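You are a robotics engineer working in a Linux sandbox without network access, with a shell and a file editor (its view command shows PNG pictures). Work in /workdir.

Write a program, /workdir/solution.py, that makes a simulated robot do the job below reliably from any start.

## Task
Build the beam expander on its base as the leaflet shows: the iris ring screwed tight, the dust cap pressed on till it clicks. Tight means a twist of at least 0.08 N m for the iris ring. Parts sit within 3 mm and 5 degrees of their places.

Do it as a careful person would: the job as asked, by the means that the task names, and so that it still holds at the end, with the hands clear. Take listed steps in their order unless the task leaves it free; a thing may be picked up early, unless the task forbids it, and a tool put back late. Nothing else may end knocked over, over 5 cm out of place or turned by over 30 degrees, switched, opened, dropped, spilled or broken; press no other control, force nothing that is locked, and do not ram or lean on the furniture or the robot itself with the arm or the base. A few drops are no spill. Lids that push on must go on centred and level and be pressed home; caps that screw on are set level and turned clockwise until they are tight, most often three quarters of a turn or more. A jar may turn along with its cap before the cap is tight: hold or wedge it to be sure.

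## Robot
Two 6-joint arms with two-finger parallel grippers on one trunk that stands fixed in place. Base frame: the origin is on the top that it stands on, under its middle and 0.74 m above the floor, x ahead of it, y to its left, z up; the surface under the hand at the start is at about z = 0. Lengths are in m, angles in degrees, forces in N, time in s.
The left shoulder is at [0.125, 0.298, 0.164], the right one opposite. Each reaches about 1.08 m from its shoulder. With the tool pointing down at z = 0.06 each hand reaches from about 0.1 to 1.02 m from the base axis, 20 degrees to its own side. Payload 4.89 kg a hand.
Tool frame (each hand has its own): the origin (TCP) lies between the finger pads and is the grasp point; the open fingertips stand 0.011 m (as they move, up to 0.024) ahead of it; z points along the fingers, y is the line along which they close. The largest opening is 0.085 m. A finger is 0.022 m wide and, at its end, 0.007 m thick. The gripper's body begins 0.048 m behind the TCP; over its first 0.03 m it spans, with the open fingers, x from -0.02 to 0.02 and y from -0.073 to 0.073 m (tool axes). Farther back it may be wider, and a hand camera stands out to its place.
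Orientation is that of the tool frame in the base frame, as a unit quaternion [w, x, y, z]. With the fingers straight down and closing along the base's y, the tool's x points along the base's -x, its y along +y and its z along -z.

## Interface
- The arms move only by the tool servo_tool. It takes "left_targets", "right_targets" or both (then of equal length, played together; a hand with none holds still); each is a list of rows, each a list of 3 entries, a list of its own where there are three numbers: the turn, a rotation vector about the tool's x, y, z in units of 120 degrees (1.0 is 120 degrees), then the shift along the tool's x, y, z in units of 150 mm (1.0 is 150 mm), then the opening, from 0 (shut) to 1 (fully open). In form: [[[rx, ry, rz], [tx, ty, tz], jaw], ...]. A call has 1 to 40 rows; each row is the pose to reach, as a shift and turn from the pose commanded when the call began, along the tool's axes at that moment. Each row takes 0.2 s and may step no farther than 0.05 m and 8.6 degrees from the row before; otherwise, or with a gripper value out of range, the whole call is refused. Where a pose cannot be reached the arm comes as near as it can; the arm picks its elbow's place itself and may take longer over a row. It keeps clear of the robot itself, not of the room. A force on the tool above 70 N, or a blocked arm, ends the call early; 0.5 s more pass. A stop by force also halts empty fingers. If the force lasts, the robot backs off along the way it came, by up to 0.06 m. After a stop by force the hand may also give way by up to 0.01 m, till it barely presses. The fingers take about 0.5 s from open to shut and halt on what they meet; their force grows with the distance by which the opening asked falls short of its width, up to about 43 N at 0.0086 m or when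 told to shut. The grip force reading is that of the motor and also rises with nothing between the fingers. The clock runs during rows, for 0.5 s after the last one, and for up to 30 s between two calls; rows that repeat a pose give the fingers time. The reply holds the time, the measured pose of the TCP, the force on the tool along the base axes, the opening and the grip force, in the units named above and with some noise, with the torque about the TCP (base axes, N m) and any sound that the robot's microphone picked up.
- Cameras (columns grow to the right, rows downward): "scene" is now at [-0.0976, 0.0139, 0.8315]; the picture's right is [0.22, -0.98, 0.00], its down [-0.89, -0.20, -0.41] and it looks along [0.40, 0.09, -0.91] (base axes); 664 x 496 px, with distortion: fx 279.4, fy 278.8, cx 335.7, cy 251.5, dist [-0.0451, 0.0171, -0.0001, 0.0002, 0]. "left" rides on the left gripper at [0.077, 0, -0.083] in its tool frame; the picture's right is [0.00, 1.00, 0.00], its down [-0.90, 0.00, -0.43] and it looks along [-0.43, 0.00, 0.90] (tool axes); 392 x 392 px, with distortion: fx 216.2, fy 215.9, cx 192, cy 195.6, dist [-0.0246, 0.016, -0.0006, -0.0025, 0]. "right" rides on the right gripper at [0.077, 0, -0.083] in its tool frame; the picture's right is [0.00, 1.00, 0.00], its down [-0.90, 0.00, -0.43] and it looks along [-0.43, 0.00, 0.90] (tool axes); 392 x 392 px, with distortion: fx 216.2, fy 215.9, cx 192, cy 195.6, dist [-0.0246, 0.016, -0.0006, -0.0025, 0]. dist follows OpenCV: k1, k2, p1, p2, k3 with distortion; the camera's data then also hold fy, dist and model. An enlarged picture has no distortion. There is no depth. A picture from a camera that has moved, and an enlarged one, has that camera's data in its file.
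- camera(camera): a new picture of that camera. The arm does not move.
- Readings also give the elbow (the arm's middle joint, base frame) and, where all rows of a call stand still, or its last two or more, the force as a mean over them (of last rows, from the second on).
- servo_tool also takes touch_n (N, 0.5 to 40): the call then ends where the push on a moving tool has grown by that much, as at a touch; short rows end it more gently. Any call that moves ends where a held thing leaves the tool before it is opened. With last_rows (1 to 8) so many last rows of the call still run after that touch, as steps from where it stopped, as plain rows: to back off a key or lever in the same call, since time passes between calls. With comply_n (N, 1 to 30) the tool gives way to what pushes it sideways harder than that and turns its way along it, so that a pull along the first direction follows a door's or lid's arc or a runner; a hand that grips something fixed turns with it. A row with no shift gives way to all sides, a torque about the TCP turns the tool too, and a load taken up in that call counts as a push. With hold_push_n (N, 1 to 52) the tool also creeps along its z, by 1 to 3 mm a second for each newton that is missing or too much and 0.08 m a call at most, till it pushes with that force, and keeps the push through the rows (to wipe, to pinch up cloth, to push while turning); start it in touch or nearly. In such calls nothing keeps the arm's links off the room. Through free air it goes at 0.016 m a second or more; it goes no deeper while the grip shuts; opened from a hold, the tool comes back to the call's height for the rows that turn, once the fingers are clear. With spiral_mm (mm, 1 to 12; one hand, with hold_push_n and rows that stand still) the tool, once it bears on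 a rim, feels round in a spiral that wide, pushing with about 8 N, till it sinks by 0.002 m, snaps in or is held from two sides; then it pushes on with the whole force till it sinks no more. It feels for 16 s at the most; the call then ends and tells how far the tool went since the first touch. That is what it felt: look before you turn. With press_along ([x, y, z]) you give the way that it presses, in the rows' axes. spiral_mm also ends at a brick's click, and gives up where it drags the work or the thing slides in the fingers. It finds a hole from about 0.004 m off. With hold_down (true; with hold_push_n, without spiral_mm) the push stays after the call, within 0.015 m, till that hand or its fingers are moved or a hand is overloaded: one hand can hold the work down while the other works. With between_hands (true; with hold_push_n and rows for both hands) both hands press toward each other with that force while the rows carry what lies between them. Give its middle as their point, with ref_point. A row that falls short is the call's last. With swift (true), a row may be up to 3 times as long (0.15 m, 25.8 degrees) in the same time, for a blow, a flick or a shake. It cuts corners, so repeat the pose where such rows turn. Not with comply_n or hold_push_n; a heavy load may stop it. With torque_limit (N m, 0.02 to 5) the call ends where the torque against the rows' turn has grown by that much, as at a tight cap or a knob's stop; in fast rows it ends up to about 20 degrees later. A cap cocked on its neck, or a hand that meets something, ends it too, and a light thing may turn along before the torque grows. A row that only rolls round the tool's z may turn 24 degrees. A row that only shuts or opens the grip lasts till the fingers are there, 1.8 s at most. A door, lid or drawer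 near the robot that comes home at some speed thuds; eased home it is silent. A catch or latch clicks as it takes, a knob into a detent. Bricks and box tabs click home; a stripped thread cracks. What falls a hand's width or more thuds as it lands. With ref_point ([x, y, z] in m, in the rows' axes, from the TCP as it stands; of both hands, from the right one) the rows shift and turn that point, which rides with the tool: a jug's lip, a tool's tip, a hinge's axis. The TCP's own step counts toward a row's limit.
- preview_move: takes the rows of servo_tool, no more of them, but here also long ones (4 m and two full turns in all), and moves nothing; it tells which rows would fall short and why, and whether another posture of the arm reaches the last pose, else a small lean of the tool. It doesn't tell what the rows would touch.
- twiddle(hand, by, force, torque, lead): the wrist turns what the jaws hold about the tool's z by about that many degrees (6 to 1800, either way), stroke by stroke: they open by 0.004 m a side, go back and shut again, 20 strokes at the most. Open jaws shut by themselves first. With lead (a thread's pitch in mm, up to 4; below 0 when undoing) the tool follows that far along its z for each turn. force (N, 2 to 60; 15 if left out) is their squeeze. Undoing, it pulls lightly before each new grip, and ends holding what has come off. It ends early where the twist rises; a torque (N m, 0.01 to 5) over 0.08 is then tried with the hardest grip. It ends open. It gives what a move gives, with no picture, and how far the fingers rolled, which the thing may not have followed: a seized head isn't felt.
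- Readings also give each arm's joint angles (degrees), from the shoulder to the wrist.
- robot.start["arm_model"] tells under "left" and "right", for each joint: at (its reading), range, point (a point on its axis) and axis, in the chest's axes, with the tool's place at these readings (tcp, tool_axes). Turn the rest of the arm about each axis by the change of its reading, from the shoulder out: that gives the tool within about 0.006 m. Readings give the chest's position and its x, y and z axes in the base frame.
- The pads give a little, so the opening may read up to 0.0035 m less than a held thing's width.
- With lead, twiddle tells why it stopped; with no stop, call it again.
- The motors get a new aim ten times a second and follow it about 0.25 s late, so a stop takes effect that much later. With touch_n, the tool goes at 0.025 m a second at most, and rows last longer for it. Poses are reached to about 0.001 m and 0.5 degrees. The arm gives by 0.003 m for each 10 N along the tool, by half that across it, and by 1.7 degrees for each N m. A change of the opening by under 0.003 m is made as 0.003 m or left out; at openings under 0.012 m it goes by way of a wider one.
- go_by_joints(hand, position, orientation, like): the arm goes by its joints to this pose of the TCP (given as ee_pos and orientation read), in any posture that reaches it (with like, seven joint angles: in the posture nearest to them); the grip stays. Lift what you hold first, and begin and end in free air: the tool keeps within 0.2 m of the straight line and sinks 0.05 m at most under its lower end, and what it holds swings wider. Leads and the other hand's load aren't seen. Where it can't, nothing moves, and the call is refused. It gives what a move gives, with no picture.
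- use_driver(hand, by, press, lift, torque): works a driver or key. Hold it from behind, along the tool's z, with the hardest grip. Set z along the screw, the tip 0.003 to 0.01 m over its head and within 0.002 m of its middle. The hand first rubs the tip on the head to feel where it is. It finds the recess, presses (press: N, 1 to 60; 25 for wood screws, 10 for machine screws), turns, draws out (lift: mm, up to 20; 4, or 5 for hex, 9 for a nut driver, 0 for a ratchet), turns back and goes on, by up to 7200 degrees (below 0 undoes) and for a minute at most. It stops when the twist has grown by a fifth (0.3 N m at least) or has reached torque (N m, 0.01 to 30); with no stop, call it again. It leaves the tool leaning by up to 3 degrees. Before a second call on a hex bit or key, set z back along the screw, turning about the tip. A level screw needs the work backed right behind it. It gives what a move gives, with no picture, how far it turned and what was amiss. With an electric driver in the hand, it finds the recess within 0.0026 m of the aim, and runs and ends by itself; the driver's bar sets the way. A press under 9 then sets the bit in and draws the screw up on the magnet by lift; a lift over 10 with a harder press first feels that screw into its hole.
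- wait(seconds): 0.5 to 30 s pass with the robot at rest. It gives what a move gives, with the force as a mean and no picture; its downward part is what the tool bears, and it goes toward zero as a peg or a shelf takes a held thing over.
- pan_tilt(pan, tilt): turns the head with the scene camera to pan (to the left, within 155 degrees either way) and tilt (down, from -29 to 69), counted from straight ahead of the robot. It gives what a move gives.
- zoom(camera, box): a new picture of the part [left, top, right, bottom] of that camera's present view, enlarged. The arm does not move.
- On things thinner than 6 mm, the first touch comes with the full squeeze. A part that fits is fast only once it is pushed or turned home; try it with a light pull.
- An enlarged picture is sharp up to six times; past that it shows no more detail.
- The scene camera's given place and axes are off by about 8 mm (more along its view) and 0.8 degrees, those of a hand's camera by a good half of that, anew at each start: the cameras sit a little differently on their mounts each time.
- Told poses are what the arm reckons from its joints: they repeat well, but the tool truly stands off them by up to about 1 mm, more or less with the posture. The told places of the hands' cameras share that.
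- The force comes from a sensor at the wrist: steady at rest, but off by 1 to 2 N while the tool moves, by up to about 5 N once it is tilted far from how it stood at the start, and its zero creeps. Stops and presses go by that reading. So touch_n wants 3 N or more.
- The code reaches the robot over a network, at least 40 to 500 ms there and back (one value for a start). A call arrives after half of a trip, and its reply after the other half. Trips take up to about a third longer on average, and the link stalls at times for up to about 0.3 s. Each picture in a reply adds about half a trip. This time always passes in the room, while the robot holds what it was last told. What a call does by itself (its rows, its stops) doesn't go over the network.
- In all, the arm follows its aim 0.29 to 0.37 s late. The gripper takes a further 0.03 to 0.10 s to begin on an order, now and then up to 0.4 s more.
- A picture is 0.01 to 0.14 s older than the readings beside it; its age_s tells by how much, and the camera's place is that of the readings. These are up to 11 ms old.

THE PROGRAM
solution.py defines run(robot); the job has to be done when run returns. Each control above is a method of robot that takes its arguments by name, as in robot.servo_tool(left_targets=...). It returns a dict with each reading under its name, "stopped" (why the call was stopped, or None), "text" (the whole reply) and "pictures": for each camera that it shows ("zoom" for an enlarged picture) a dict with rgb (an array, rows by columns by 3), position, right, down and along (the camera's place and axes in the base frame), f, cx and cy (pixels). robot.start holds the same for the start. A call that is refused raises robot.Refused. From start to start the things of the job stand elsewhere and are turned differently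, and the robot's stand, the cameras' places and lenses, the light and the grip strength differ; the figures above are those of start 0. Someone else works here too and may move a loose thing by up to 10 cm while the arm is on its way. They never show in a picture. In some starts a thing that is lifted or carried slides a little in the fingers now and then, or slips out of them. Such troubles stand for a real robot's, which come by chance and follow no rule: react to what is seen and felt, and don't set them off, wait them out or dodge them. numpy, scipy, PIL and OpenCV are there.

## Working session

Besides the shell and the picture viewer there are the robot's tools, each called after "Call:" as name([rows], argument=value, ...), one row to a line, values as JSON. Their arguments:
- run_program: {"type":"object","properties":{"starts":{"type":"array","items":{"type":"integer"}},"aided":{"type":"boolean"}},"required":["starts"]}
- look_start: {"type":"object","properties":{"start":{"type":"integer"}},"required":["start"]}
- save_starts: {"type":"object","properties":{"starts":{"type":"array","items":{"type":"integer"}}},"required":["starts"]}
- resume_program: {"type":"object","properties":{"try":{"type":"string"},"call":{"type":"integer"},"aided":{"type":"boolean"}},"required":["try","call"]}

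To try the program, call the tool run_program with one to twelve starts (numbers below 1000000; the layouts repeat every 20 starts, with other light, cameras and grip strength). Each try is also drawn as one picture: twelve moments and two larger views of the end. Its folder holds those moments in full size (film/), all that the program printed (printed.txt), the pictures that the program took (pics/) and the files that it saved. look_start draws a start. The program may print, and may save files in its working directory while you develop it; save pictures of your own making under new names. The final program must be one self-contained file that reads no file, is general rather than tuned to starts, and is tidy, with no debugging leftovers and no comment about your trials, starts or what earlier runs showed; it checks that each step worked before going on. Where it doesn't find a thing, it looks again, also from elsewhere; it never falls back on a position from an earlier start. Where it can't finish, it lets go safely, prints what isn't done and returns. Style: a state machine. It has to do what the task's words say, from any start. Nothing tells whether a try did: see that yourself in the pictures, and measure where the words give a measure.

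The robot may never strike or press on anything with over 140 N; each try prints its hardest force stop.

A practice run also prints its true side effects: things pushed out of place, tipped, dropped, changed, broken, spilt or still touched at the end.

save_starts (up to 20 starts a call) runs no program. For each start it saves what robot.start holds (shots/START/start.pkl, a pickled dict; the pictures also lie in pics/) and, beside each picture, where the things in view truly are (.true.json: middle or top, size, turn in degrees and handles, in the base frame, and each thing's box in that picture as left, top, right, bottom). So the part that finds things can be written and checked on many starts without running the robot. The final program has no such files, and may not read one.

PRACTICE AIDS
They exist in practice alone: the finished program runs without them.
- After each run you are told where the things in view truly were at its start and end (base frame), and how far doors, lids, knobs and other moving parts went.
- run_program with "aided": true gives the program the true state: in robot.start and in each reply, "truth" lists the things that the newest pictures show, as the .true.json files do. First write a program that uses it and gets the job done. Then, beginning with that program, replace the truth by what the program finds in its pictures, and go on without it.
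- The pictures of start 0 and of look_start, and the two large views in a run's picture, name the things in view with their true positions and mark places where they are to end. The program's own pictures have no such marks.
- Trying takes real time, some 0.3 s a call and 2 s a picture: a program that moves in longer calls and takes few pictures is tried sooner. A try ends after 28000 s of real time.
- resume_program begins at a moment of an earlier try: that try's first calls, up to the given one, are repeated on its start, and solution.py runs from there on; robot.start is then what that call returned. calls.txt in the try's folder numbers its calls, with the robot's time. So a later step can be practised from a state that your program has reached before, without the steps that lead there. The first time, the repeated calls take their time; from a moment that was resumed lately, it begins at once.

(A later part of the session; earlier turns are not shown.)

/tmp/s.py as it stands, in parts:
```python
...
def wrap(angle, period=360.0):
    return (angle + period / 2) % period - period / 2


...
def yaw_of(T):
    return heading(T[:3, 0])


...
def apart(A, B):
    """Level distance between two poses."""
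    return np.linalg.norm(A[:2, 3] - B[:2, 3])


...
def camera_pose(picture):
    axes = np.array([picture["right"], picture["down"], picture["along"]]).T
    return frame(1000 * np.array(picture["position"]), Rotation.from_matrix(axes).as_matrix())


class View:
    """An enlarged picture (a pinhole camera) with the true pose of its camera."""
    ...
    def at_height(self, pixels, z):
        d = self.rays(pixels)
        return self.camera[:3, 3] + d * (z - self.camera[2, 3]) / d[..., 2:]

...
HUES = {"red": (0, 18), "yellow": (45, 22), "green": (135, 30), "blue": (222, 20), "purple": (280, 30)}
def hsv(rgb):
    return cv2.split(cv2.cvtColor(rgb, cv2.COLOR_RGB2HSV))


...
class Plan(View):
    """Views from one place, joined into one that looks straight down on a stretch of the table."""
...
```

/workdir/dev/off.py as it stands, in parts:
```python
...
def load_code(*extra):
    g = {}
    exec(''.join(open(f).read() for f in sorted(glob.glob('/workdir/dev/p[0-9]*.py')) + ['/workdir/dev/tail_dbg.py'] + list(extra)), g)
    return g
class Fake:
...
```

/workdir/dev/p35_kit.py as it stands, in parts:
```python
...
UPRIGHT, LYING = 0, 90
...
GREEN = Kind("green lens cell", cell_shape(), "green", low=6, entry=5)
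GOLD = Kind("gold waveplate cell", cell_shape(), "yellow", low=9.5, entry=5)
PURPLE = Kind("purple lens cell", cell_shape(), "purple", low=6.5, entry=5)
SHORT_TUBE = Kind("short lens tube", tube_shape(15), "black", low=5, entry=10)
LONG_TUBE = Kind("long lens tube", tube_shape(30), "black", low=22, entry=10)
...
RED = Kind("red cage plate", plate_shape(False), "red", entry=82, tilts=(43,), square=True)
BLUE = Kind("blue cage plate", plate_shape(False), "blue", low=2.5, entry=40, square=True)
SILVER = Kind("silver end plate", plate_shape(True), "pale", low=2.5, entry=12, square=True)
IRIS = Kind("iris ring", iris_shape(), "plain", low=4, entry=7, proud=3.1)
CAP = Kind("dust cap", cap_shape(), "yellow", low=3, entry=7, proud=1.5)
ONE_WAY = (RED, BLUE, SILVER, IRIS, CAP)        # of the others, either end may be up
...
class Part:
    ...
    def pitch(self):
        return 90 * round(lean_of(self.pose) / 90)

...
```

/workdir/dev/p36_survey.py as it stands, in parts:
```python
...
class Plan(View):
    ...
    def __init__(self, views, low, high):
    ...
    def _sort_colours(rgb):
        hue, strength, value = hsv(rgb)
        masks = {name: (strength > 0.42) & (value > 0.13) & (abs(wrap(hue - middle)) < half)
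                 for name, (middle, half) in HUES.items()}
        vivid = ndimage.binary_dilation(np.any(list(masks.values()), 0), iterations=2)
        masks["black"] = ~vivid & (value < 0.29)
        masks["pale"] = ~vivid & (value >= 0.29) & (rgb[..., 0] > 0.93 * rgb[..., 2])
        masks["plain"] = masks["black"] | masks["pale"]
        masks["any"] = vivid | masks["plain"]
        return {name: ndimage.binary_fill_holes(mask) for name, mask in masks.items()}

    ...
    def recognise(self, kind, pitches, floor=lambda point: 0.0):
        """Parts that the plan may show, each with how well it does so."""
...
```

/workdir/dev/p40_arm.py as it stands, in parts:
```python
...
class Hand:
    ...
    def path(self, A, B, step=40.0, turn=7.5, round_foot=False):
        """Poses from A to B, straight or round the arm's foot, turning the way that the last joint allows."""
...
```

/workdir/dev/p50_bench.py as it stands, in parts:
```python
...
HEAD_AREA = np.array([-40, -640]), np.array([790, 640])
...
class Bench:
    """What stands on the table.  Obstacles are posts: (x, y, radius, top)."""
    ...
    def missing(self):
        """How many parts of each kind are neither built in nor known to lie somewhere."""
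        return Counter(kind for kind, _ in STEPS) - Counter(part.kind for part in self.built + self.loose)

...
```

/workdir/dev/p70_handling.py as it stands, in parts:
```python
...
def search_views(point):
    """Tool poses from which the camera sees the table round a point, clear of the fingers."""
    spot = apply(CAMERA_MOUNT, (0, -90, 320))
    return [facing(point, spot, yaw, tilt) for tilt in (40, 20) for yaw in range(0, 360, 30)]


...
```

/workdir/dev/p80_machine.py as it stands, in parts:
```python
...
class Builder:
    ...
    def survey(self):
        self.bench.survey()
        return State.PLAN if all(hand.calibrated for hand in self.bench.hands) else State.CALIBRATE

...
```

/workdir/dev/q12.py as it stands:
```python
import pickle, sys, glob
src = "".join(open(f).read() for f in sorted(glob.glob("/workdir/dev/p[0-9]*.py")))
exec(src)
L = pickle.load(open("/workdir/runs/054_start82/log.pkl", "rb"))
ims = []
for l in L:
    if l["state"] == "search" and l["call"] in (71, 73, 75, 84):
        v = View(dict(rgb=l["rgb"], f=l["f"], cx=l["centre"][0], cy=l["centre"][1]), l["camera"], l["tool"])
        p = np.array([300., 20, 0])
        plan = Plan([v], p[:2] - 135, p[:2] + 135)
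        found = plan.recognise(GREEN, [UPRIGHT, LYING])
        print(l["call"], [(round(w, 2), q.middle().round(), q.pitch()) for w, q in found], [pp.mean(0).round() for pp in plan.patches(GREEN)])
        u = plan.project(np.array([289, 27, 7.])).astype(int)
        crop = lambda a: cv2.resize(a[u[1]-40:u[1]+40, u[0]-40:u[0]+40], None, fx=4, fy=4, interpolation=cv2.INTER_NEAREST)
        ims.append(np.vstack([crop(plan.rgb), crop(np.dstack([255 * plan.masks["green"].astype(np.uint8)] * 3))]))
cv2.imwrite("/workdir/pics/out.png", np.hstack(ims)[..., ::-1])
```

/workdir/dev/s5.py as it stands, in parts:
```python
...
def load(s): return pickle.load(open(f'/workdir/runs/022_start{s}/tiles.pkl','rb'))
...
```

```bash
cd /workdir/dev; cat > q14.py <<'EOF'
import pickle, sys, glob
src = "".join(open(f).read() for f in sorted(glob.glob("/workdir/dev/p[0-9]*.py")))
exec(src)
V = pickle.load(open("/workdir/search_views.pkl", "rb"))
seen = Counter(); rows = []
orig = Plan._sort_colours
def keep(rgb):
    Plan.last = rgb; return orig(rgb)
Plan._sort_colours = staticmethod(keep)
crops = []
for l in V:
    seen[l["run"]] += 1
    if seen[l["run"]] > 20: continue
    v = View(dict(rgb=l["rgb"], f=l["f"], cx=l["centre"][0], cy=l["centre"][1]), l["camera"], l["tool"])
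    p = v.at_height(v.size / 2, 0)
    plan = Plan([v], p[:2] - 135, p[:2] + 135)
    h, s, val = hsv(Plan.last)
    for name in ("green", "purple", "yellow"):
        mid, half = HUES[name]
        inh = (abs(wrap(h - mid)) < half) & (val > .13)
        m = (inh & (s > .42) & plan.free).astype(np.uint8)
        n, lab, st, cen = cv2.connectedComponentsWithStats(m)
        for k in range(1, n):
            if 150 < st[k, 4] < 2500 and 25 < max(st[k, 2:4]) < 70:
                u = (st[k, :2] + st[k, 2:4] / 2).astype(int)
                if min(u) < 36 or max(u) > 405 - 36: continue
                c = lambda a: a[u[1]-35:u[1]+35, u[0]-35:u[0]+35]
                ms = [ndimage.binary_fill_holes(inh & (s > t)) for t in (.42, .36, .30)]
                crops.append((c(ms[0]).sum() / c(ms[2]).sum(), np.hstack([c(plan.rgb)] + [np.dstack([255 * c(x).astype(np.uint8)] * 3) for x in ms])))
crops.sort(key=lambda e: e[0]); print(len(crops), np.round([c[0] for c in crops], 2))
ims = [c[1] for c in crops[:60]]; ims += [0 * ims[0]] * (-len(ims) % 5)
cv2.imwrite("/workdir/pics/out.png", np.vstack([np.hstack(ims[i:i+5]) for i in range(0, len(ims), 5)])[..., ::-1])
EOF
time python3 q14.py
```

```text
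69 [0.12 0.13 0.14 0.18 0.2  0.23 0.28 0.29 0.3  0.3  0.33 0.48 0.51 0.61
 0.63 0.74 0.79 0.83 0.83 0.84 0.85 0.86 0.86 0.86 0.87 0.87 0.87 0.87
 0.88 0.88 0.89 0.89 0.89 0.89 0.89 0.9  0.9  0.9  0.9  0.9  0.91 0.91
 0.91 0.91 0.91 0.92 0.92 0.93 0.94 0.94 0.95 0.95 0.95 0.95 0.95 0.95
 0.95 0.95 0.96 0.96 0.96 0.96 0.96 0.96 0.97 0.97 0.97 0.97 0.99]
real	0m18.349s
user	0m15.345s
sys	0m1.757s
```

View /workdir/pics/out.png

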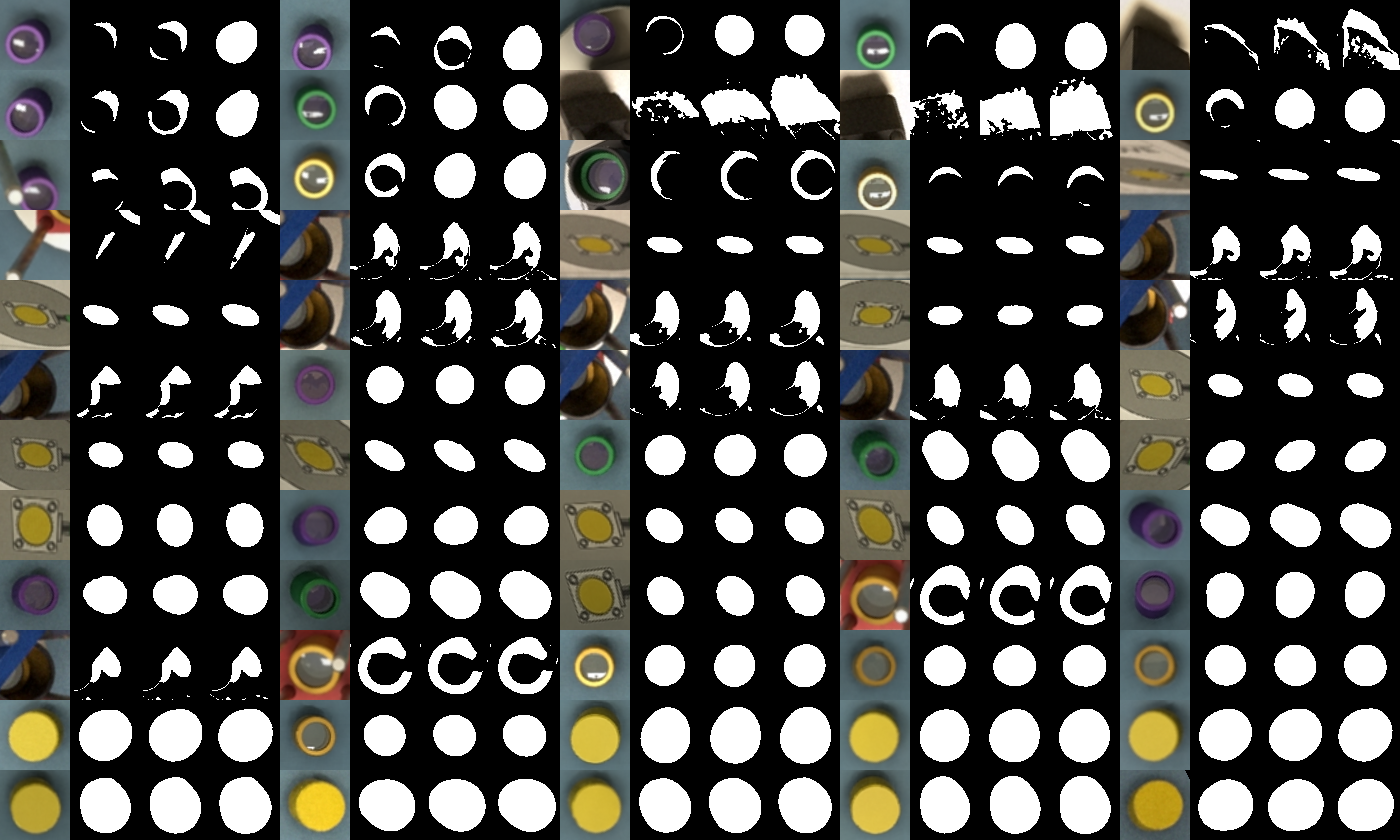

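```bash
cd /workdir/dev; grep -l "head_plan\|survey" *.py | tr '\n' ' '; echo; cat off.py; sed -n 1,60p s7.py; grep -n "HUES" *.py
```

```text
e6.py e7.py inj.py p50_bench.py p80_machine.py q5.py tail_dbg.py y5.py 
import pickle, json, glob
def load_code(*extra):
    g = {}
    exec(''.join(open(f).read() for f in sorted(glob.glob('/workdir/dev/p[0-9]*.py')) + ['/workdir/dev/tail_dbg.py'] + list(extra)), g)
    return g
class Fake:
    Refused = ValueError
    def __init__(s, k):
        s.start = pickle.load(open(f'/workdir/shots/{k}/start.pkl', 'rb'))
        s.start['truth'] = json.load(open(f'/workdir/shots/{k}/pics/000_scene.true.json'))['things']
from off import *
import time,sys,os
globals().update(load_code())
def last_plan(run,err=(0,0,0),k=-1):
    fs=sorted(glob.glob(f'/workdir/runs/{run}/pics/*.png')); sc=[i for i,f in enumerate(fs) if f.endswith('scene.png') and i+1<len(fs) and fs[i+1].endswith('zoom.png')]
    tiles=[]
    for f in fs[sc[k]+1:]:
        if not f.endswith('zoom.png'): break
        j=json.load(open(f[:-4]+'.json')); j['rgb']=cv2.imread(f)[...,::-1].copy()
        if j['position'][2]>.8: tiles.append(j)
    return Plan([View(t,shifted(camera_pose(t),np.array(err))) for t in tiles],*HEAD_AREA)
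if __name__=='__main__':
    plan=last_plan('024_start18')
    u,v=plan.project(np.array([235,-128,3.])).astype(int)
    crop=lambda im: cv2.resize(im[v-130:v+130,u-130:u+130].astype(np.uint8),None,fx=2,fy=2)
    cv2.imwrite('/workdir/pics/lying.png',np.hstack([crop(plan.rgb)[...,::-1]]+[crop(np.dstack([plan.masks[c]*255]*3)) for c in ('pale','black')]))
    print([ (Part(ROD,T).middle(),heading(T[:3,2])) for T in plan.spot(ROD,LYING,6)])
    print([(round(w,2),p.middle()) for w,p in plan.recognise(ROD,[LYING])])
p36_survey.py:7:HUES = {"red": (0, 18), "yellow": (45, 22), "green": (135, 30), "blue": (222, 20), "purple": (280, 30)}
p36_survey.py:59:                 for name, (middle, half) in HUES.items()}
q14.py:19:        mid, half = HUES[name]
```

```bash
cd /workdir/dev; mkdir -p old/v54; cp p[0-9]*.py old/v54/; python3 - <<'EOF'
s = open("p36_survey.py").read()
s = s.replace('''HUES = {"red": (0, 18), "yellow": (45, 22), "green": (135, 30), "blue": (222, 20), "purple": (280, 30)}
''', '''COLOURS = {"red": (0, 18, 0.42), "yellow": (45, 22, 0.37), "green": (135, 30, 0.3),      # hue, its spread,
           "blue": (222, 20, 0.42), "purple": (280, 30, 0.3)}                            # and the least strength
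''')
s = s.replace('''        masks = {name: (strength > 0.42) & (value > 0.13) & (abs(wrap(hue - middle)) < half)
                 for name, (middle, half) in HUES.items()}''', '''        masks = {name: (strength > least) & (value > 0.13) & (abs(wrap(hue - middle)) < half)
                 for name, (middle, half, least) in COLOURS.items()}''')
open("p36_survey.py", "w").write(s)
EOF
cat > reg_survey.py <<'EOF'
from off import *
import sys, os, time
globals().update(load_code())
G = Bench.__init__.__globals__
NEW = dict(COLOURS); OLD = {k: (*v[:2], .42) for k, v in NEW.items()}
def tiles_of(run, k=0):
    fs=sorted(glob.glob(f'/workdir/runs/{run}/pics/*.png')); sc=[i for i,f in enumerate(fs) if f.endswith('scene.png') and i+1<len(fs) and fs[i+1].endswith('zoom.png')]
    tiles=[]
    for f in fs[sc[k]+1:]:
        if not f.endswith('zoom.png'): break
        j=json.load(open(f[:-4]+'.json')); j['rgb']=cv2.imread(f)[...,::-1].copy()
        if j['position'][2]>.8: tiles.append(j)
    return [View(t, camera_pose(t)) for t in tiles]
runs = {}
for d in sorted(glob.glob('/workdir/runs/0[345]*_start*')):
    n = os.path.basename(d); s = int(n.split('start')[1])
    if s >= 20 and s not in runs and os.path.isdir(d + '/pics'): runs[s] = n
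for s, run in list(runs.items())[int(sys.argv[1])::2]:
    try: tiles = tiles_of(run)
    except Exception as e: print(run, "no tiles"); continue
    if len(tiles) < 8: continue
    res = []
    for cols in (OLD, NEW):
        G["COLOURS"] = cols
        b = Bench(Fake(0))
        for h in b.hands: h.parked = True
        b.head_plan = lambda: Plan(tiles, *HEAD_AREA)
        b.survey()
        res.append(b)
    a, b = res
    d = max(min((np.linalg.norm(p.middle() - q.middle()) + abs(p.pitch() - q.pitch()) * (p.kind in ONE_WAY or (p.pitch() - q.pitch()) % 180 != 0) for q in b.loose if q.kind is p.kind), default=99) for p in a.loose)
    print(run, len(a.loose), len(b.loose), f"diff {d:.1f} base {apart(a.base, b.base):.1f} {wrap(yaw_of(a.base) - yaw_of(b.base)):.1f} leaflet {len(a.leaflet)} {len(b.leaflet)}", flush=True)
EOF
(timeout 560 python3 reg_survey.py 0 > /tmp/r0.txt 2>&1 &) ; timeout 560 python3 reg_survey.py 1 > /tmp/r1.txt 2>&1; sleep 5; cat /tmp/r0.txt /tmp/r1.txt
```

```text
032_start20 15 15 diff 0.0 base 0.0 0.0 leaflet 378 378
032_start22 15 15 diff 0.0 base 0.0 0.0 leaflet 154 154
033_start25 15 15 diff 0.0 base 0.0 0.0 leaflet 154 154
033_start27 15 15 diff 0.0 base 0.0 0.0 leaflet 280 280
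033_start29 15 15 diff 0.0 base 0.0 0.0 leaflet 154 154
036_start40 10 11 diff 0.0 base 0.0 0.0 leaflet 378 378
036_start42 15 15 diff 0.0 base 0.0 0.0 leaflet 154 154
037_start43 15 15 diff 0.0 base 0.0 0.0 leaflet 378 378
039_start47 15 15 diff 0.0 base 0.0 0.0 leaflet 378 378
039_start49 15 15 diff 0.0 base 0.0 0.0 leaflet 154 154
040_start51 15 15 diff 0.0 base 0.0 0.0 leaflet 161 161
041_start53 15 15 diff 0.0 base 0.0 0.0 leaflet 154 154
043_start55 15 15 diff 0.0 base 0.0 0.0 leaflet 154 154
045_start56 15 15 diff 0.0 base 0.0 0.0 leaflet 378 378
045_start59 15 15 diff 0.0 base 0.0 0.0 leaflet 154 154
045_start61 15 15 diff 0.0 base 0.0 0.0 leaflet 161 161
032_start21 15 15 diff 0.0 base 0.0 0.0 leaflet 161 161
033_start24 15 15 diff 0.0 base 0.0 0.0 leaflet 378 378
033_start26 15 15 diff 0.0 base 0.0 0.0 leaflet 378 378
033_start28 15 15 diff 0.0 base 0.0 0.0 leaflet 161 161
033_start30 15 15 diff 0.0 base 0.0 0.0 leaflet 378 378
036_start41 15 15 diff 0.0 base 0.0 0.0 leaflet 161 161
036_start46 15 15 diff 0.0 base 0.0 0.0 leaflet 378 378
037_start44 15 15 diff 0.0 base 0.0 0.0 leaflet 378 378
039_start48 15 15 diff 0.0 base 0.0 0.0 leaflet 161 161
039_start50 15 15 diff 0.0 base 0.0 0.0 leaflet 378 378
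040_start52 15 15 diff 0.0 base 0.0 0.0 leaflet 161 161
041_start54 15 15 diff 0.0 base 0.0 0.0 leaflet 161 161
043_start57 15 15 diff 0.0 base 0.0 0.0 leaflet 161 161
045_start58 15 15 diff 0.0 base 0.0 0.0 leaflet 161 161
045_start60 15 15 diff 0.0 base 0.0 0.0 leaflet 378 378
045_start62 15 15 diff 0.0 base 0.0 0.0 leaflet 154 154
```

```bash
cd /workdir/dev; head -3 ../runs/036_start40/trace.txt | cut -c1-700; head -5 ../runs/036_start40/calls.txt; ls ../runs/036_start40/pics | grep -v json | head -30 | tr '\n' ' '; cat /tmp/r0.txt /tmp/r1.txt | wc -l; pgrep -f reg_survey
```

```text
[0 t0] SURVEY 0 green lens cell right
[20 t22]     loose [('cage', 336, 234, 66, 0), ('cage', 354, 263, 66, 0), ('cage', 373, 291, 66, 0), ('cage', 391, 320, 66, 0), ('blue', 420, -225, 6, 0), ('red', 339, 112, 6, 0), ('iris', 131, -155, 10, 0), ('dust', 347, 17, 6, 0), ('green', 251, -224, 7, 0), ('gold', 244, -121, 7, 0), ('short', 169, -64, 8, 0), ('short', 254, 204, 8, 0), ('purple', 345, -118, 7, 0), ('long', 272, 276, 15, 0), ('silver', 387, 456, 10, 0)] base [161.25  70.28   0.  ] missing [] strays []
[20 t22] CALIBRATE 0 green lens cell right
1 9.7 s servo_tool
2 12.4 s servo_tool
3 20.7 s servo_tool
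4 22.1 s pan_tilt
5 22.4 s camera
000_left.png 000_right.png 000_scene.png 007_scene.png 008_zoom.png 009_zoom.png 010_zoom.png 011_zoom.png 012_zoom.png 013_zoom.png 014_zoom.png 015_zoom.png 016_zoom.png 017_zoom.png 018_zoom.png 019_zoom.png 021_zoom.png 022_zoom.png 023_zoom.png 029_zoom.png 031_zoom.png 034_zoom.png 036_zoom.png 039_zoom.png 042_zoom.png 045_zoom.png 048_zoom.png 051_zoom.png 053_zoom.png 063_zoom.png 32
```

```bash
cd /workdir/dev; cat > q15.py <<'EOF'
import sys; sys.argv = ["", "999"]
exec(open("reg_survey.py").read())
tiles = tiles_of("036_start40"); print(len(tiles), [t.camera[:3,3].round() for t in tiles][:3])
b = Bench(Fake(0))
for h in b.hands: h.parked = True
plan = Plan(tiles, *HEAD_AREA)
b.head_plan = lambda: plan
b.survey()
print(b.missing().keys() and [k.name for k in b.missing()], b.base[:3, 3], b.stand)
im = plan.rgb.astype(np.uint8).copy(); im[~plan.free] //= 2
cv2.imwrite("/workdir/pics/out.jpg", cv2.resize(im, None, fx=.7, fy=.7)[..., ::-1])
EOF
python3 q15.py
```

```text
26 [array([-91.,   0., 836.]), array([-91.,   0., 836.]), array([-91.,   0., 836.])]
['short lens tube', 'red cage plate', 'gold waveplate cell', 'long lens tube'] [161.25  70.46  -0.  ] Part(kind=Kind(name='rod stand', shape=<Shape object at 0x7f8c60d49450>, colour='pale', low=2.0, entry=0.0, tilts=(0,), square=True, proud=0.0), pose=array([[  0.55,  -0.84,   0.  , 363.3 ],
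       [  0.84,   0.55,   0.  , 276.74],
       [  0.  ,   0.  ,   1.  ,  -0.  ],
       [  0.  ,   0.  ,   0.  ,   1.  ]]))
```

View /workdir/pics/out.jpg

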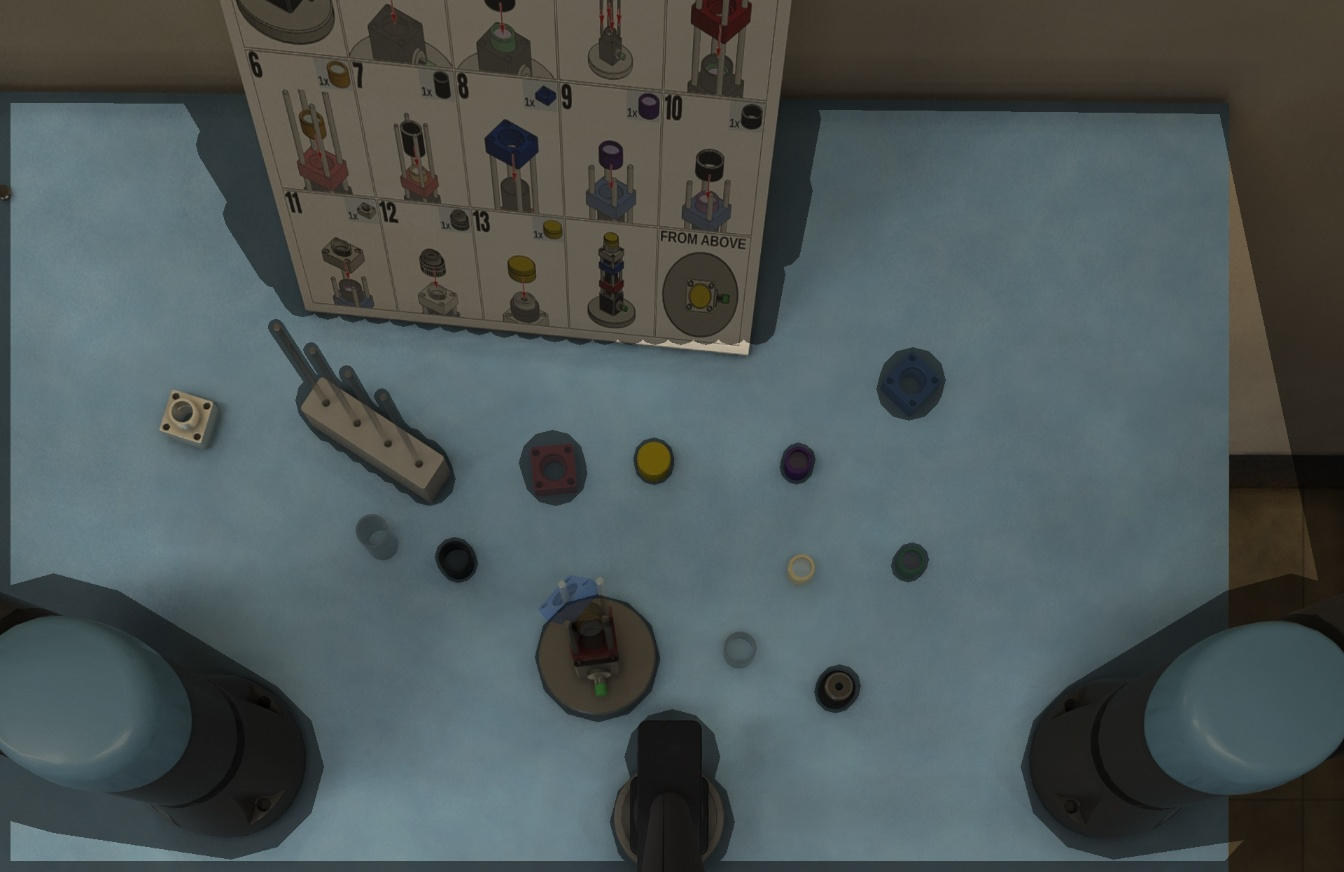

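```bash
cd /workdir/dev; python3 q12.py; sed -n 1,12p p36_survey.py; cat > q16.py <<'EOF'
import pickle, sys, glob
src = "".join(open(f).read() for f in sorted(glob.glob("/workdir/dev/p[0-9]*.py")))
exec(src)
V = [l for l in pickle.load(open("/workdir/search_views.pkl", "rb")) if l["run"] == "054_start82"]
for l in V[:9]:
    v = View(dict(rgb=l["rgb"], f=l["f"], cx=l["centre"][0], cy=l["centre"][1]), l["camera"], l["tool"])
    p = v.at_height(v.size / 2, 0)
    plan = Plan([v], p[:2] - 135, p[:2] + 135)
    out = []
    for kind in (GREEN, GOLD, PURPLE, CAP, RED, BLUE, SHORT_TUBE, LONG_TUBE, IRIS, SILVER):
        f = plan.recognise(kind, [UPRIGHT, LYING])
        if f and f[0][0] > .2: out.append((kind.name.split()[0], round(f[0][0], 2), *f[0][1].middle()[:2].round().astype(int).tolist(), f[0][1].pitch()))
    print(l["call"], p[:2].round(), out)
EOF
python3 q16.py
```

```text
71 [(np.float64(0.83), array([289.,  26.,   7.]), 0), (np.float64(0.08), array([297.,  31.,  13.]), 90)] [array([291.,  25.,  14.])]
73 [(np.float64(0.79), array([289.,  26.,   7.]), 0), (np.float64(0.16), array([290.,  32.,  13.]), 90)] [array([290.,  26.,  14.])]
75 [(np.float64(0.81), array([289.,  26.,   7.]), 0), (np.float64(0.12), array([290.,  20.,  13.]), 90)] [array([290.,  24.,  14.])]


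# ---------------------------------------------------------------- finding things on the table

PLAN_SCALE = 1.5
TABLE_COLOUR = np.array([0.40, 0.49, 0.51], np.float32)
COLOURS = {"red": (0, 18, 0.42), "yellow": (45, 22, 0.37), "green": (135, 30, 0.3),      # hue, its spread,
           "blue": (222, 20, 0.42), "purple": (280, 30, 0.3)}                            # and the least strength


def hsv(rgb):
    return cv2.split(cv2.cvtColor(rgb, cv2.COLOR_RGB2HSV))
71 [358.   8.] [('green', np.float64(0.81), 289, 26, 0), ('gold', np.float64(0.74), 288, 102, 0), ('dust', np.float64(0.71), 291, -46, 0), ('silver', np.float64(0.21), 428, 133, 0)]
73 [329. 101.] [('green', np.float64(0.8), 289, 26, 0), ('gold', np.float64(0.56), 288, 102, 0), ('silver', np.float64(0.59), 265, 211, 0)]
75 [ 329. -101.] [('dust', np.float64(0.66), 292, -46, 0), ('red', np.float64(0.71), 228, -74, 0), ('short', np.float64(0.47), 256, -176, 0), ('long', np.float64(0.23), 263, -172, 0), ('iris', np.float64(0.33), 262, -175, 90)]
77 [532.  99.] []
79 [ 530. -102.] [('long', np.float64(0.24), 411, -162, 90)]
81 [130.  98.] [('purple', np.float64(0.66), 206, 15, 0), ('short', np.float64(0.58), 146, -16, 0), ('iris', np.float64(0.23), 148, -13, 0)]
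83 [ 130. -102.] [('purple', np.float64(0.68), 205, 14, 0), ('red', np.float64(0.72), 228, -75, 0), ('short', np.float64(0.51), 257, -177, 0), ('long', np.float64(0.21), 257, -176, 90), ('iris', np.float64(0.33), 259, -177, 0)]
85 [329. 302.] [('silver', np.float64(0.61), 264, 211, 0)]
87 [ 329. -300.] [('blue', np.float64(0.75), 288, -403, 0), ('short', np.float64(0.41), 256, -176, 0), ('long', np.float64(0.36), 366, -287, 0), ('iris', np.float64(0.62), 263, -278, 0)]
```

```bash
cd /workdir/dev; python3 - <<'EOF'
s = open("p36_survey.py").read()
a = s.index("COLOURS = "); b = s.index("\n\n\ndef hsv")
s = s[:a] + '''
# Each colour's hue, the spread of that, and its least strength.
COLOURS = {"red": (0, 18, 0.42), "yellow": (45, 22, 0.37), "green": (135, 30, 0.3),
           "blue": (222, 20, 0.42), "purple": (280, 30, 0.3)}''' + s[b:]
open("p36_survey.py", "w").write(s)
EOF
sed -n 1,14p p36_survey.py; cat p10_geom.py p60_calib.py p30_vision.py
```

```text
# ---------------------------------------------------------------- finding things on the table

PLAN_SCALE = 1.5
TABLE_COLOUR = np.array([0.40, 0.49, 0.51], np.float32)

# Each colour's hue, the spread of that, and its least strength.
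COLOURS = {"red": (0, 18, 0.42), "yellow": (45, 22, 0.37), "green": (135, 30, 0.3),
           "blue": (222, 20, 0.42), "purple": (280, 30, 0.3)}


def hsv(rgb):
    return cv2.split(cv2.cvtColor(rgb, cv2.COLOR_RGB2HSV))


# ---------------------------------------------------------------- geometry

X, Y, Z = np.eye(3)


def rot(axis, degrees):
    return Rotation.from_rotvec(np.multiply(axis, degrees), degrees=True).as_matrix()


def rotvec(R):
    return Rotation.from_matrix(R).as_rotvec(degrees=True)


def frame(p=(0, 0, 0), R=np.eye(3)):
    T = np.eye(4)
    T[:3, :3], T[:3, 3] = R, p
    return T


def upright(p, yaw=0.0):
    return frame(p, rot(Z, yaw))


def inverse(T):
    return frame(-T[:3, :3].T @ T[:3, 3], T[:3, :3].T)


def apply(T, points):
    return np.asarray(points, float) @ T[:3, :3].T + T[:3, 3]


def shifted(T, step):
    return frame(T[:3, 3] + step, T[:3, :3])


def turned(T, R, pivot):
    """T turned by R about a point, both given in the base frame."""
    return frame(pivot - R @ pivot, R) @ T


def nudged(T, twist):
    """T moved along, then turned about its own axes."""
    return T @ frame(twist[:3], rot(twist[3:], 1))


def unit(v):
    return v / np.maximum(np.linalg.norm(v, axis=-1, keepdims=True), 1e-9)


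def wrap(angle, period=360.0):
    return (angle + period / 2) % period - period / 2


def heading(v):
    return np.degrees(np.arctan2(v[1], v[0]))


def yaw_of(T):
    return heading(T[:3, 0])


def lean_of(T):
    return np.degrees(np.arccos(np.clip(T[2, 2], -1, 1)))


def apart(A, B):
    """Level distance between two poses."""
    return np.linalg.norm(A[:2, 3] - B[:2, 3])


def turn_onto(a, b):
    """The smallest rotation that takes direction a to direction b."""
    return Rotation.align_vectors([b], [a])[0].as_matrix()


def pointing_down(p, yaw, tilt=0.0):
    """A tool pose.  At yaw 0 the camera looks along +x; tilt turns its view towards the nadir."""
    return frame(p, rot(Z, yaw) @ np.diag([-1.0, 1.0, -1.0]) @ rot(Y, tilt))


def tool_yaw(T):
    return heading(T[:3, 1]) - 90


def tool_tilt(T):
    return np.degrees(np.arctan2(T[2, 0], -T[2, 2]))


def is_level(T):
    """Whether the fingers point sideways, so that the gripper hides from its camera what is under it."""
    return tool_tilt(T) > 70


def facing(point, spot, yaw, tilt=0.0):
    """The tool pose that has the point at a spot of the tool's frame."""
    return pointing_down(point, yaw, tilt) @ frame(-np.array(spot, float))


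# ---------------------------------------------------------------- hand camera calibration

# Where the top of the base is put in the tool's frame, the tool's turn and its tilt.
CALIBRATION_VIEWS = [((40, 0, 130), 0, 0), ((0, 0, 60), 0, 0), ((70, 0, 70), 0, 0), ((30, 60, 90), 0, 0),
                     ((30, -60, 90), 0, 0), ((20, 0, 60), -80, 0), ((0, 0, 60), -40, 30), ((30, 0, 70), 0, -12),
                     ((0, 0, 60), 40, 30), ((20, 0, 60), 80, 0), ((50, 0, 60), 160, 0), ((50, 0, 60), -160, 0)]


def adjust_mount(sightings, base):
    """The base's pose and the camera's mount that best explain edges seen from several tool poses."""
    def unpack(x):
        return upright(base[:3, 3] + x[:3], yaw_of(base) + x[3]), nudged(CAMERA_MOUNT, x[4:])

    def misfit(x):
        pose, mount = unpack(x)
        terms = [x[4:] / np.repeat([6, 1], 3), [pose[2, 3] / 0.5]]
        for edges, pixels, normals, weights in sightings:
            edges.view.camera = edges.view.tool @ mount
            off = ((edges.pixels(pose) - pixels) * normals).sum(1) / edges.view.scale(base[:3, 3]) / 0.15
            terms.append(np.sign(off) * np.sqrt(2 * (np.hypot(1, off) - 1) * weights * 3 / len(off)))
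        return np.concatenate(terms)

    return unpack(least_squares(misfit, np.zeros(10)).x)


def calibrate(bench, hand):
    """Find how the hand's camera sits on its mount, and with that where the base stands."""
    shape, sightings = BASE.shape, []
    hand.asked_opening = FULL_OPENING

    def viewpoints(yaw):
        top = apply(bench.base, shape.height * Z)
        poses = [facing(top, spot, yaw + turn, tilt) for spot, turn, tilt in CALIBRATION_VIEWS]
        posts = bench.posts()
        return [T if hand.reaches(T) and bench.room(hand, [T], FULL_OPENING, posts) > 15 else None for T in poses]

    natural = heading(bench.base[:3, 3] - hand.foot)
    yaw = max(natural + np.array([0, -30, 30, -60, 60, -90, 90, -120, 120]),
              key=lambda yaw: sum(T is not None for T in viewpoints(yaw)[:10]))
    for index in range(len(CALIBRATION_VIEWS)):
        T = viewpoints(yaw)[index]
        if T is None or len(sightings) == 10:
            continue
        bench.travel(hand, T)
        view = hand.look(apply(bench.base, 48 * Z), 38 if sightings else 60)
        turns = (0,) if sightings else (-6, 0, 6)
        guesses = [bench.base @ upright((0, 0, 0), turn) for turn in turns]
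        fit = locate(view, shape, guesses, 12 if sightings else 30, (6, 6, 8, 1, 1, 4), hand.screens())
        fit = refine([view], shape, fit.pose, (6, 6, 8, 1, 1, 4), hand.screens())
        if fit.score < GOOD_FIT:
            continue
        edges = visible_edges(view, shape, fit.pose, hand.screens())
        offsets, weights, normals = edges.find(fit.pose, 1.2)
        sightings.append((edges, edges.pixels(fit.pose) + offsets[:, None] * normals, normals, weights))
        bench.base, hand.mount = adjust_mount(sightings, upright(fit.pose[:3, 3] * [1, 1, 0], yaw_of(fit.pose)))
    if len(sightings) < 6:
        raise Trouble(f"the {hand.side} camera saw the base too seldom")
    hand.calibrated = True


# ---------------------------------------------------------------- pictures and edge fitting

CAMERA_MOUNT = frame((77, 0, -82.7), np.array([Y, [-0.9026, 0, -0.4305], [-0.4305, 0, 0.9026]]).T)
CAMERA_MOUNT[:3, :3] = Rotation.from_matrix(CAMERA_MOUNT[:3, :3]).as_matrix()
LIFTED_SHADOWS = 255 * (np.arange(256, dtype=np.float32) / 255 + 0.01) ** 0.6
GOOD_FIT, SEATED_FIT, CLEAR_FIT = 0.45, 0.5, 0.6


def camera_pose(picture):
    axes = np.array([picture["right"], picture["down"], picture["along"]]).T
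    return frame(1000 * np.array(picture["position"]), Rotation.from_matrix(axes).as_matrix())


class View:
    """An enlarged picture (a pinhole camera) with the true pose of its camera."""

    def __init__(self, picture, camera, tool=None):
        self.rgb, self.camera, self.tool = picture["rgb"], camera, tool
        self.f, self.centre = picture["f"], np.array([picture["cx"], picture["cy"]])
        self.size = np.array(self.rgb.shape[1::-1])
        self._slopes = {}

    def project(self, points):
        q = (points - self.camera[:3, 3]) @ self.camera[:3, :3]
        return self.centre + self.f * q[..., :2] / np.maximum(q[..., 2:], 1)

    def rays(self, pixels):
        d = (np.asarray(pixels, float) - self.centre) / self.f
        return unit(np.concatenate([d, np.ones_like(d[..., :1])], -1) @ self.camera[:3, :3].T)

    def at_height(self, pixels, z):
        d = self.rays(pixels)
        return self.camera[:3, 3] + d * (z - self.camera[2, 3]) / d[..., 2:]

    def scale(self, point):
        """Pixels per mm at a point."""
        return self.f / ((point - self.camera[:3, 3]) @ self.camera[:3, 2])

    def holds(self, pixels, margin=3):
        return np.all((pixels > margin) & (pixels < self.size - 1 - margin), axis=-1)

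    def sample(self, image, pixels):
        flat = pixels.reshape(-1, 2).astype(np.float32)
        rows = np.vstack([flat, np.zeros((-len(flat) % 1024, 2), np.float32)]).reshape(-1, 1024, 2)
        values = cv2.remap(image, rows, None, cv2.INTER_LINEAR)
        return values.reshape(-1, *image.shape[2:])[:len(flat)].reshape(pixels.shape[:-1] + image.shape[2:])

    def contrast(self, pixels, normals, blur):
        """How much of an edge runs across the normals at these pixels, from 0 to 1."""
        if blur not in self._slopes:
            tensor = np.zeros(self.rgb.shape, np.float32)
            for channel in cv2.split(self.rgb):
                smooth = cv2.GaussianBlur(LIFTED_SHADOWS[channel], (0, 0), blur)
                gx, gy = (cv2.Sobel(smooth, cv2.CV_32F, *order, scale=1 / 8) for order in ((1, 0), (0, 1)))
                for k, product in enumerate((gx * gx, gx * gy, gy * gy)):
                    tensor[..., k] += product / 3
            grain = np.sqrt(np.percentile(tensor[::2, ::2, 0] + tensor[::2, ::2, 2], 30))
            self._slopes[blur] = tensor, 3 * grain + 2 / blur
        tensor, soft = self._slopes[blur]
        t = self.sample(tensor, pixels)
        nx, ny = normals[..., 0], normals[..., 1]
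        across = t[..., 0] * nx * nx + 2 * t[..., 1] * nx * ny + t[..., 2] * ny * ny
        along = t[..., 0] + t[..., 2] - across
        slope = np.sqrt(np.maximum(across - 2 * along, 0))
        return slope / (slope + soft)


@dataclass
class Edges:
    """The edge points of a shape that a view shows, in the shape's frame."""
    view: View
    points: np.ndarray
    tangents: np.ndarray

    def pixels(self, T):
        return self.view.project(apply(T, self.points))

    def normals(self, T):
        step = unit(self.view.project(apply(T, self.points + 0.1 * self.tangents)) - self.pixels(T))
        return np.c_[-step[:, 1], step[:, 0]]

    def find(self, T, reach):
        """For each point: the offset (px) of the nearest clear edge in the picture, its weight, the normal."""
        normals = self.normals(T)
        blur = 1.0 if reach < 4 else 1.6
        offsets = np.arange(-np.ceil(2.2 * reach), np.ceil(2.2 * reach) + 0.1, 0.5)
        line = self.pixels(T)[:, None] + offsets[:, None] * normals[:, None]
        side = (normals[:, ::-1] * [1, -1])[:, None]
        profile = np.mean([self.view.contrast(line + s * side, normals[:, None], blur) for s in (-1.5, 0, 1.5)], 0)
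        before, here, after = profile[:, :-2], profile[:, 1:-1], profile[:, 2:]
        peaks = offsets[1:-1] + 0.25 * (after - before) / np.maximum(2 * here - before - after, 1e-6)
        worth = np.where((here > before) & (here >= after), here ** 2 * np.exp(-0.5 * (peaks / reach) ** 2), 0)
        best = (np.arange(len(worth)), worth.argmax(1))
        return np.where(worth[best] > 0, peaks[best], 0), worth[best], normals


def visible_edges(view, shape, T, screens=()):
    """screens are (shape, pose) pairs that may stand between the camera and the shape."""
    eye = view.camera[:3, 3]
    points, tangents = shape.outline(apply(inverse(T), eye))
    world = apply(T, points)
    seen = view.holds(view.project(world))
    for screen, S in screens:
        seen[seen] = ~screen.hides(apply(inverse(S), world[seen]), apply(inverse(S), eye))
    return Edges(view, points[seen], tangents[seen])


@dataclass
class Fit:
    pose: np.ndarray
    score: float = 0.0


def edge_score(edges, T):
    """The share of the points that lie on an edge of the picture."""
    if len(edges.points) < 12:
        return 0.0
    near = max(1.3, 0.22 * edges.view.scale(apply(T, edges.points.mean(0))))
    offsets, weights, _ = edges.find(T, 1.15 * near)
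    return float(np.mean((np.abs(offsets) < near) * np.minimum(weights / 0.2, 1)))


def refine(views, shape, T, spread, screens=(), pivot=None, prior=None, yaw=0.0):
    """Pull pose T onto the pictures' edges.

    spread is how far the pose may be from prior, along and about upright axes that are turned by yaw
    (0 holds one fixed).  It turns about the point of its own axis at the height pivot.
    """
    pivot = Z * (shape.height if pivot is None else pivot)
    prior = T if prior is None else prior
    axes, spread = rot(Z, yaw), np.array(spread, float)
    free = np.flatnonzero(spread)

    def moved(T, twist):
        return shifted(turned(T, rot(axes @ twist[3:], 1), apply(T, pivot)), axes @ twist[:3])

    for k, reach in enumerate((6, 4, 3, 2, 1.5, 1.2)):
        if k % 3 == 0:
            sets = [visible_edges(view, shape, T, screens) for view in views]
            if sum(len(edges.points) for edges in sets) < 12:
                return Fit(T)
            sets = [edges for edges in sets if len(edges.points)]
        for _ in range(2):
            drift = np.r_[(apply(T, pivot) - apply(prior, pivot)) @ axes, rotvec(T[:3, :3] @ prior[:3, :3].T) @ axes]
            normal_matrix, pull = np.diag(spread[free] ** -2), -drift[free] / spread[free] ** 2
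            for edges in sets:
                offsets, weights, normals = edges.find(T, reach)
                here = edges.pixels(T)
                J = np.array([((edges.pixels(moved(T, 0.01 * np.eye(6)[i])) - here) * normals).sum(1)
                              for i in free]).T / 0.01
                normal_matrix += J.T @ (J * weights[:, None]) / 4
                pull += J.T @ (offsets * weights) / 4
            twist = np.zeros(6)
            twist[free] = np.linalg.solve(normal_matrix, pull)
            T = moved(T, twist)
    return Fit(T, min(edge_score(edges, T) for edges in sets))


def search(view, shape, guesses, span, screens=(), keep=3):
    """The best few poses among the guesses, each slid level by up to span."""
    found = []
    for T in guesses:
        edges = visible_edges(view, shape, T, screens)
        if len(edges.points) < 12:
            continue
        pick = slice(None, None, 1 + len(edges.points) // 160)
        here, normals = edges.pixels(T)[pick], edges.normals(T)[pick]
        slides = np.array([edges.pixels(shifted(T, step))[pick] - here for step in (X, Y)])
        step = 3 / view.scale(apply(T, edges.points.mean(0)))
        ticks = step * np.arange(-np.ceil(span / step), np.ceil(span / step) + 1)
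        grid = np.stack(np.meshgrid(ticks, ticks, indexing="ij"), -1)
        scores = view.contrast(here + np.tensordot(grid, slides, 1), normals, 1.6).mean(-1)
        for i, j in np.argwhere(scores == ndimage.maximum_filter(scores, 3)):
            found.append((scores[i, j], T, grid[i, j]))
    found.sort(key=lambda entry: -entry[0])
    return [shifted(T, (*slide, 0)) for _, T, slide in found[:keep]]


def locate(view, shape, guesses, span, spread, screens=(), **options):
    """Search near the guesses, refine the best poses and return the one that fits best."""
    fits = [refine([view], shape, T, spread, screens, **options) for T in search(view, shape, guesses, span, screens)]
    return max(fits, key=lambda fit: fit.score, default=Fit(guesses[0]))
```

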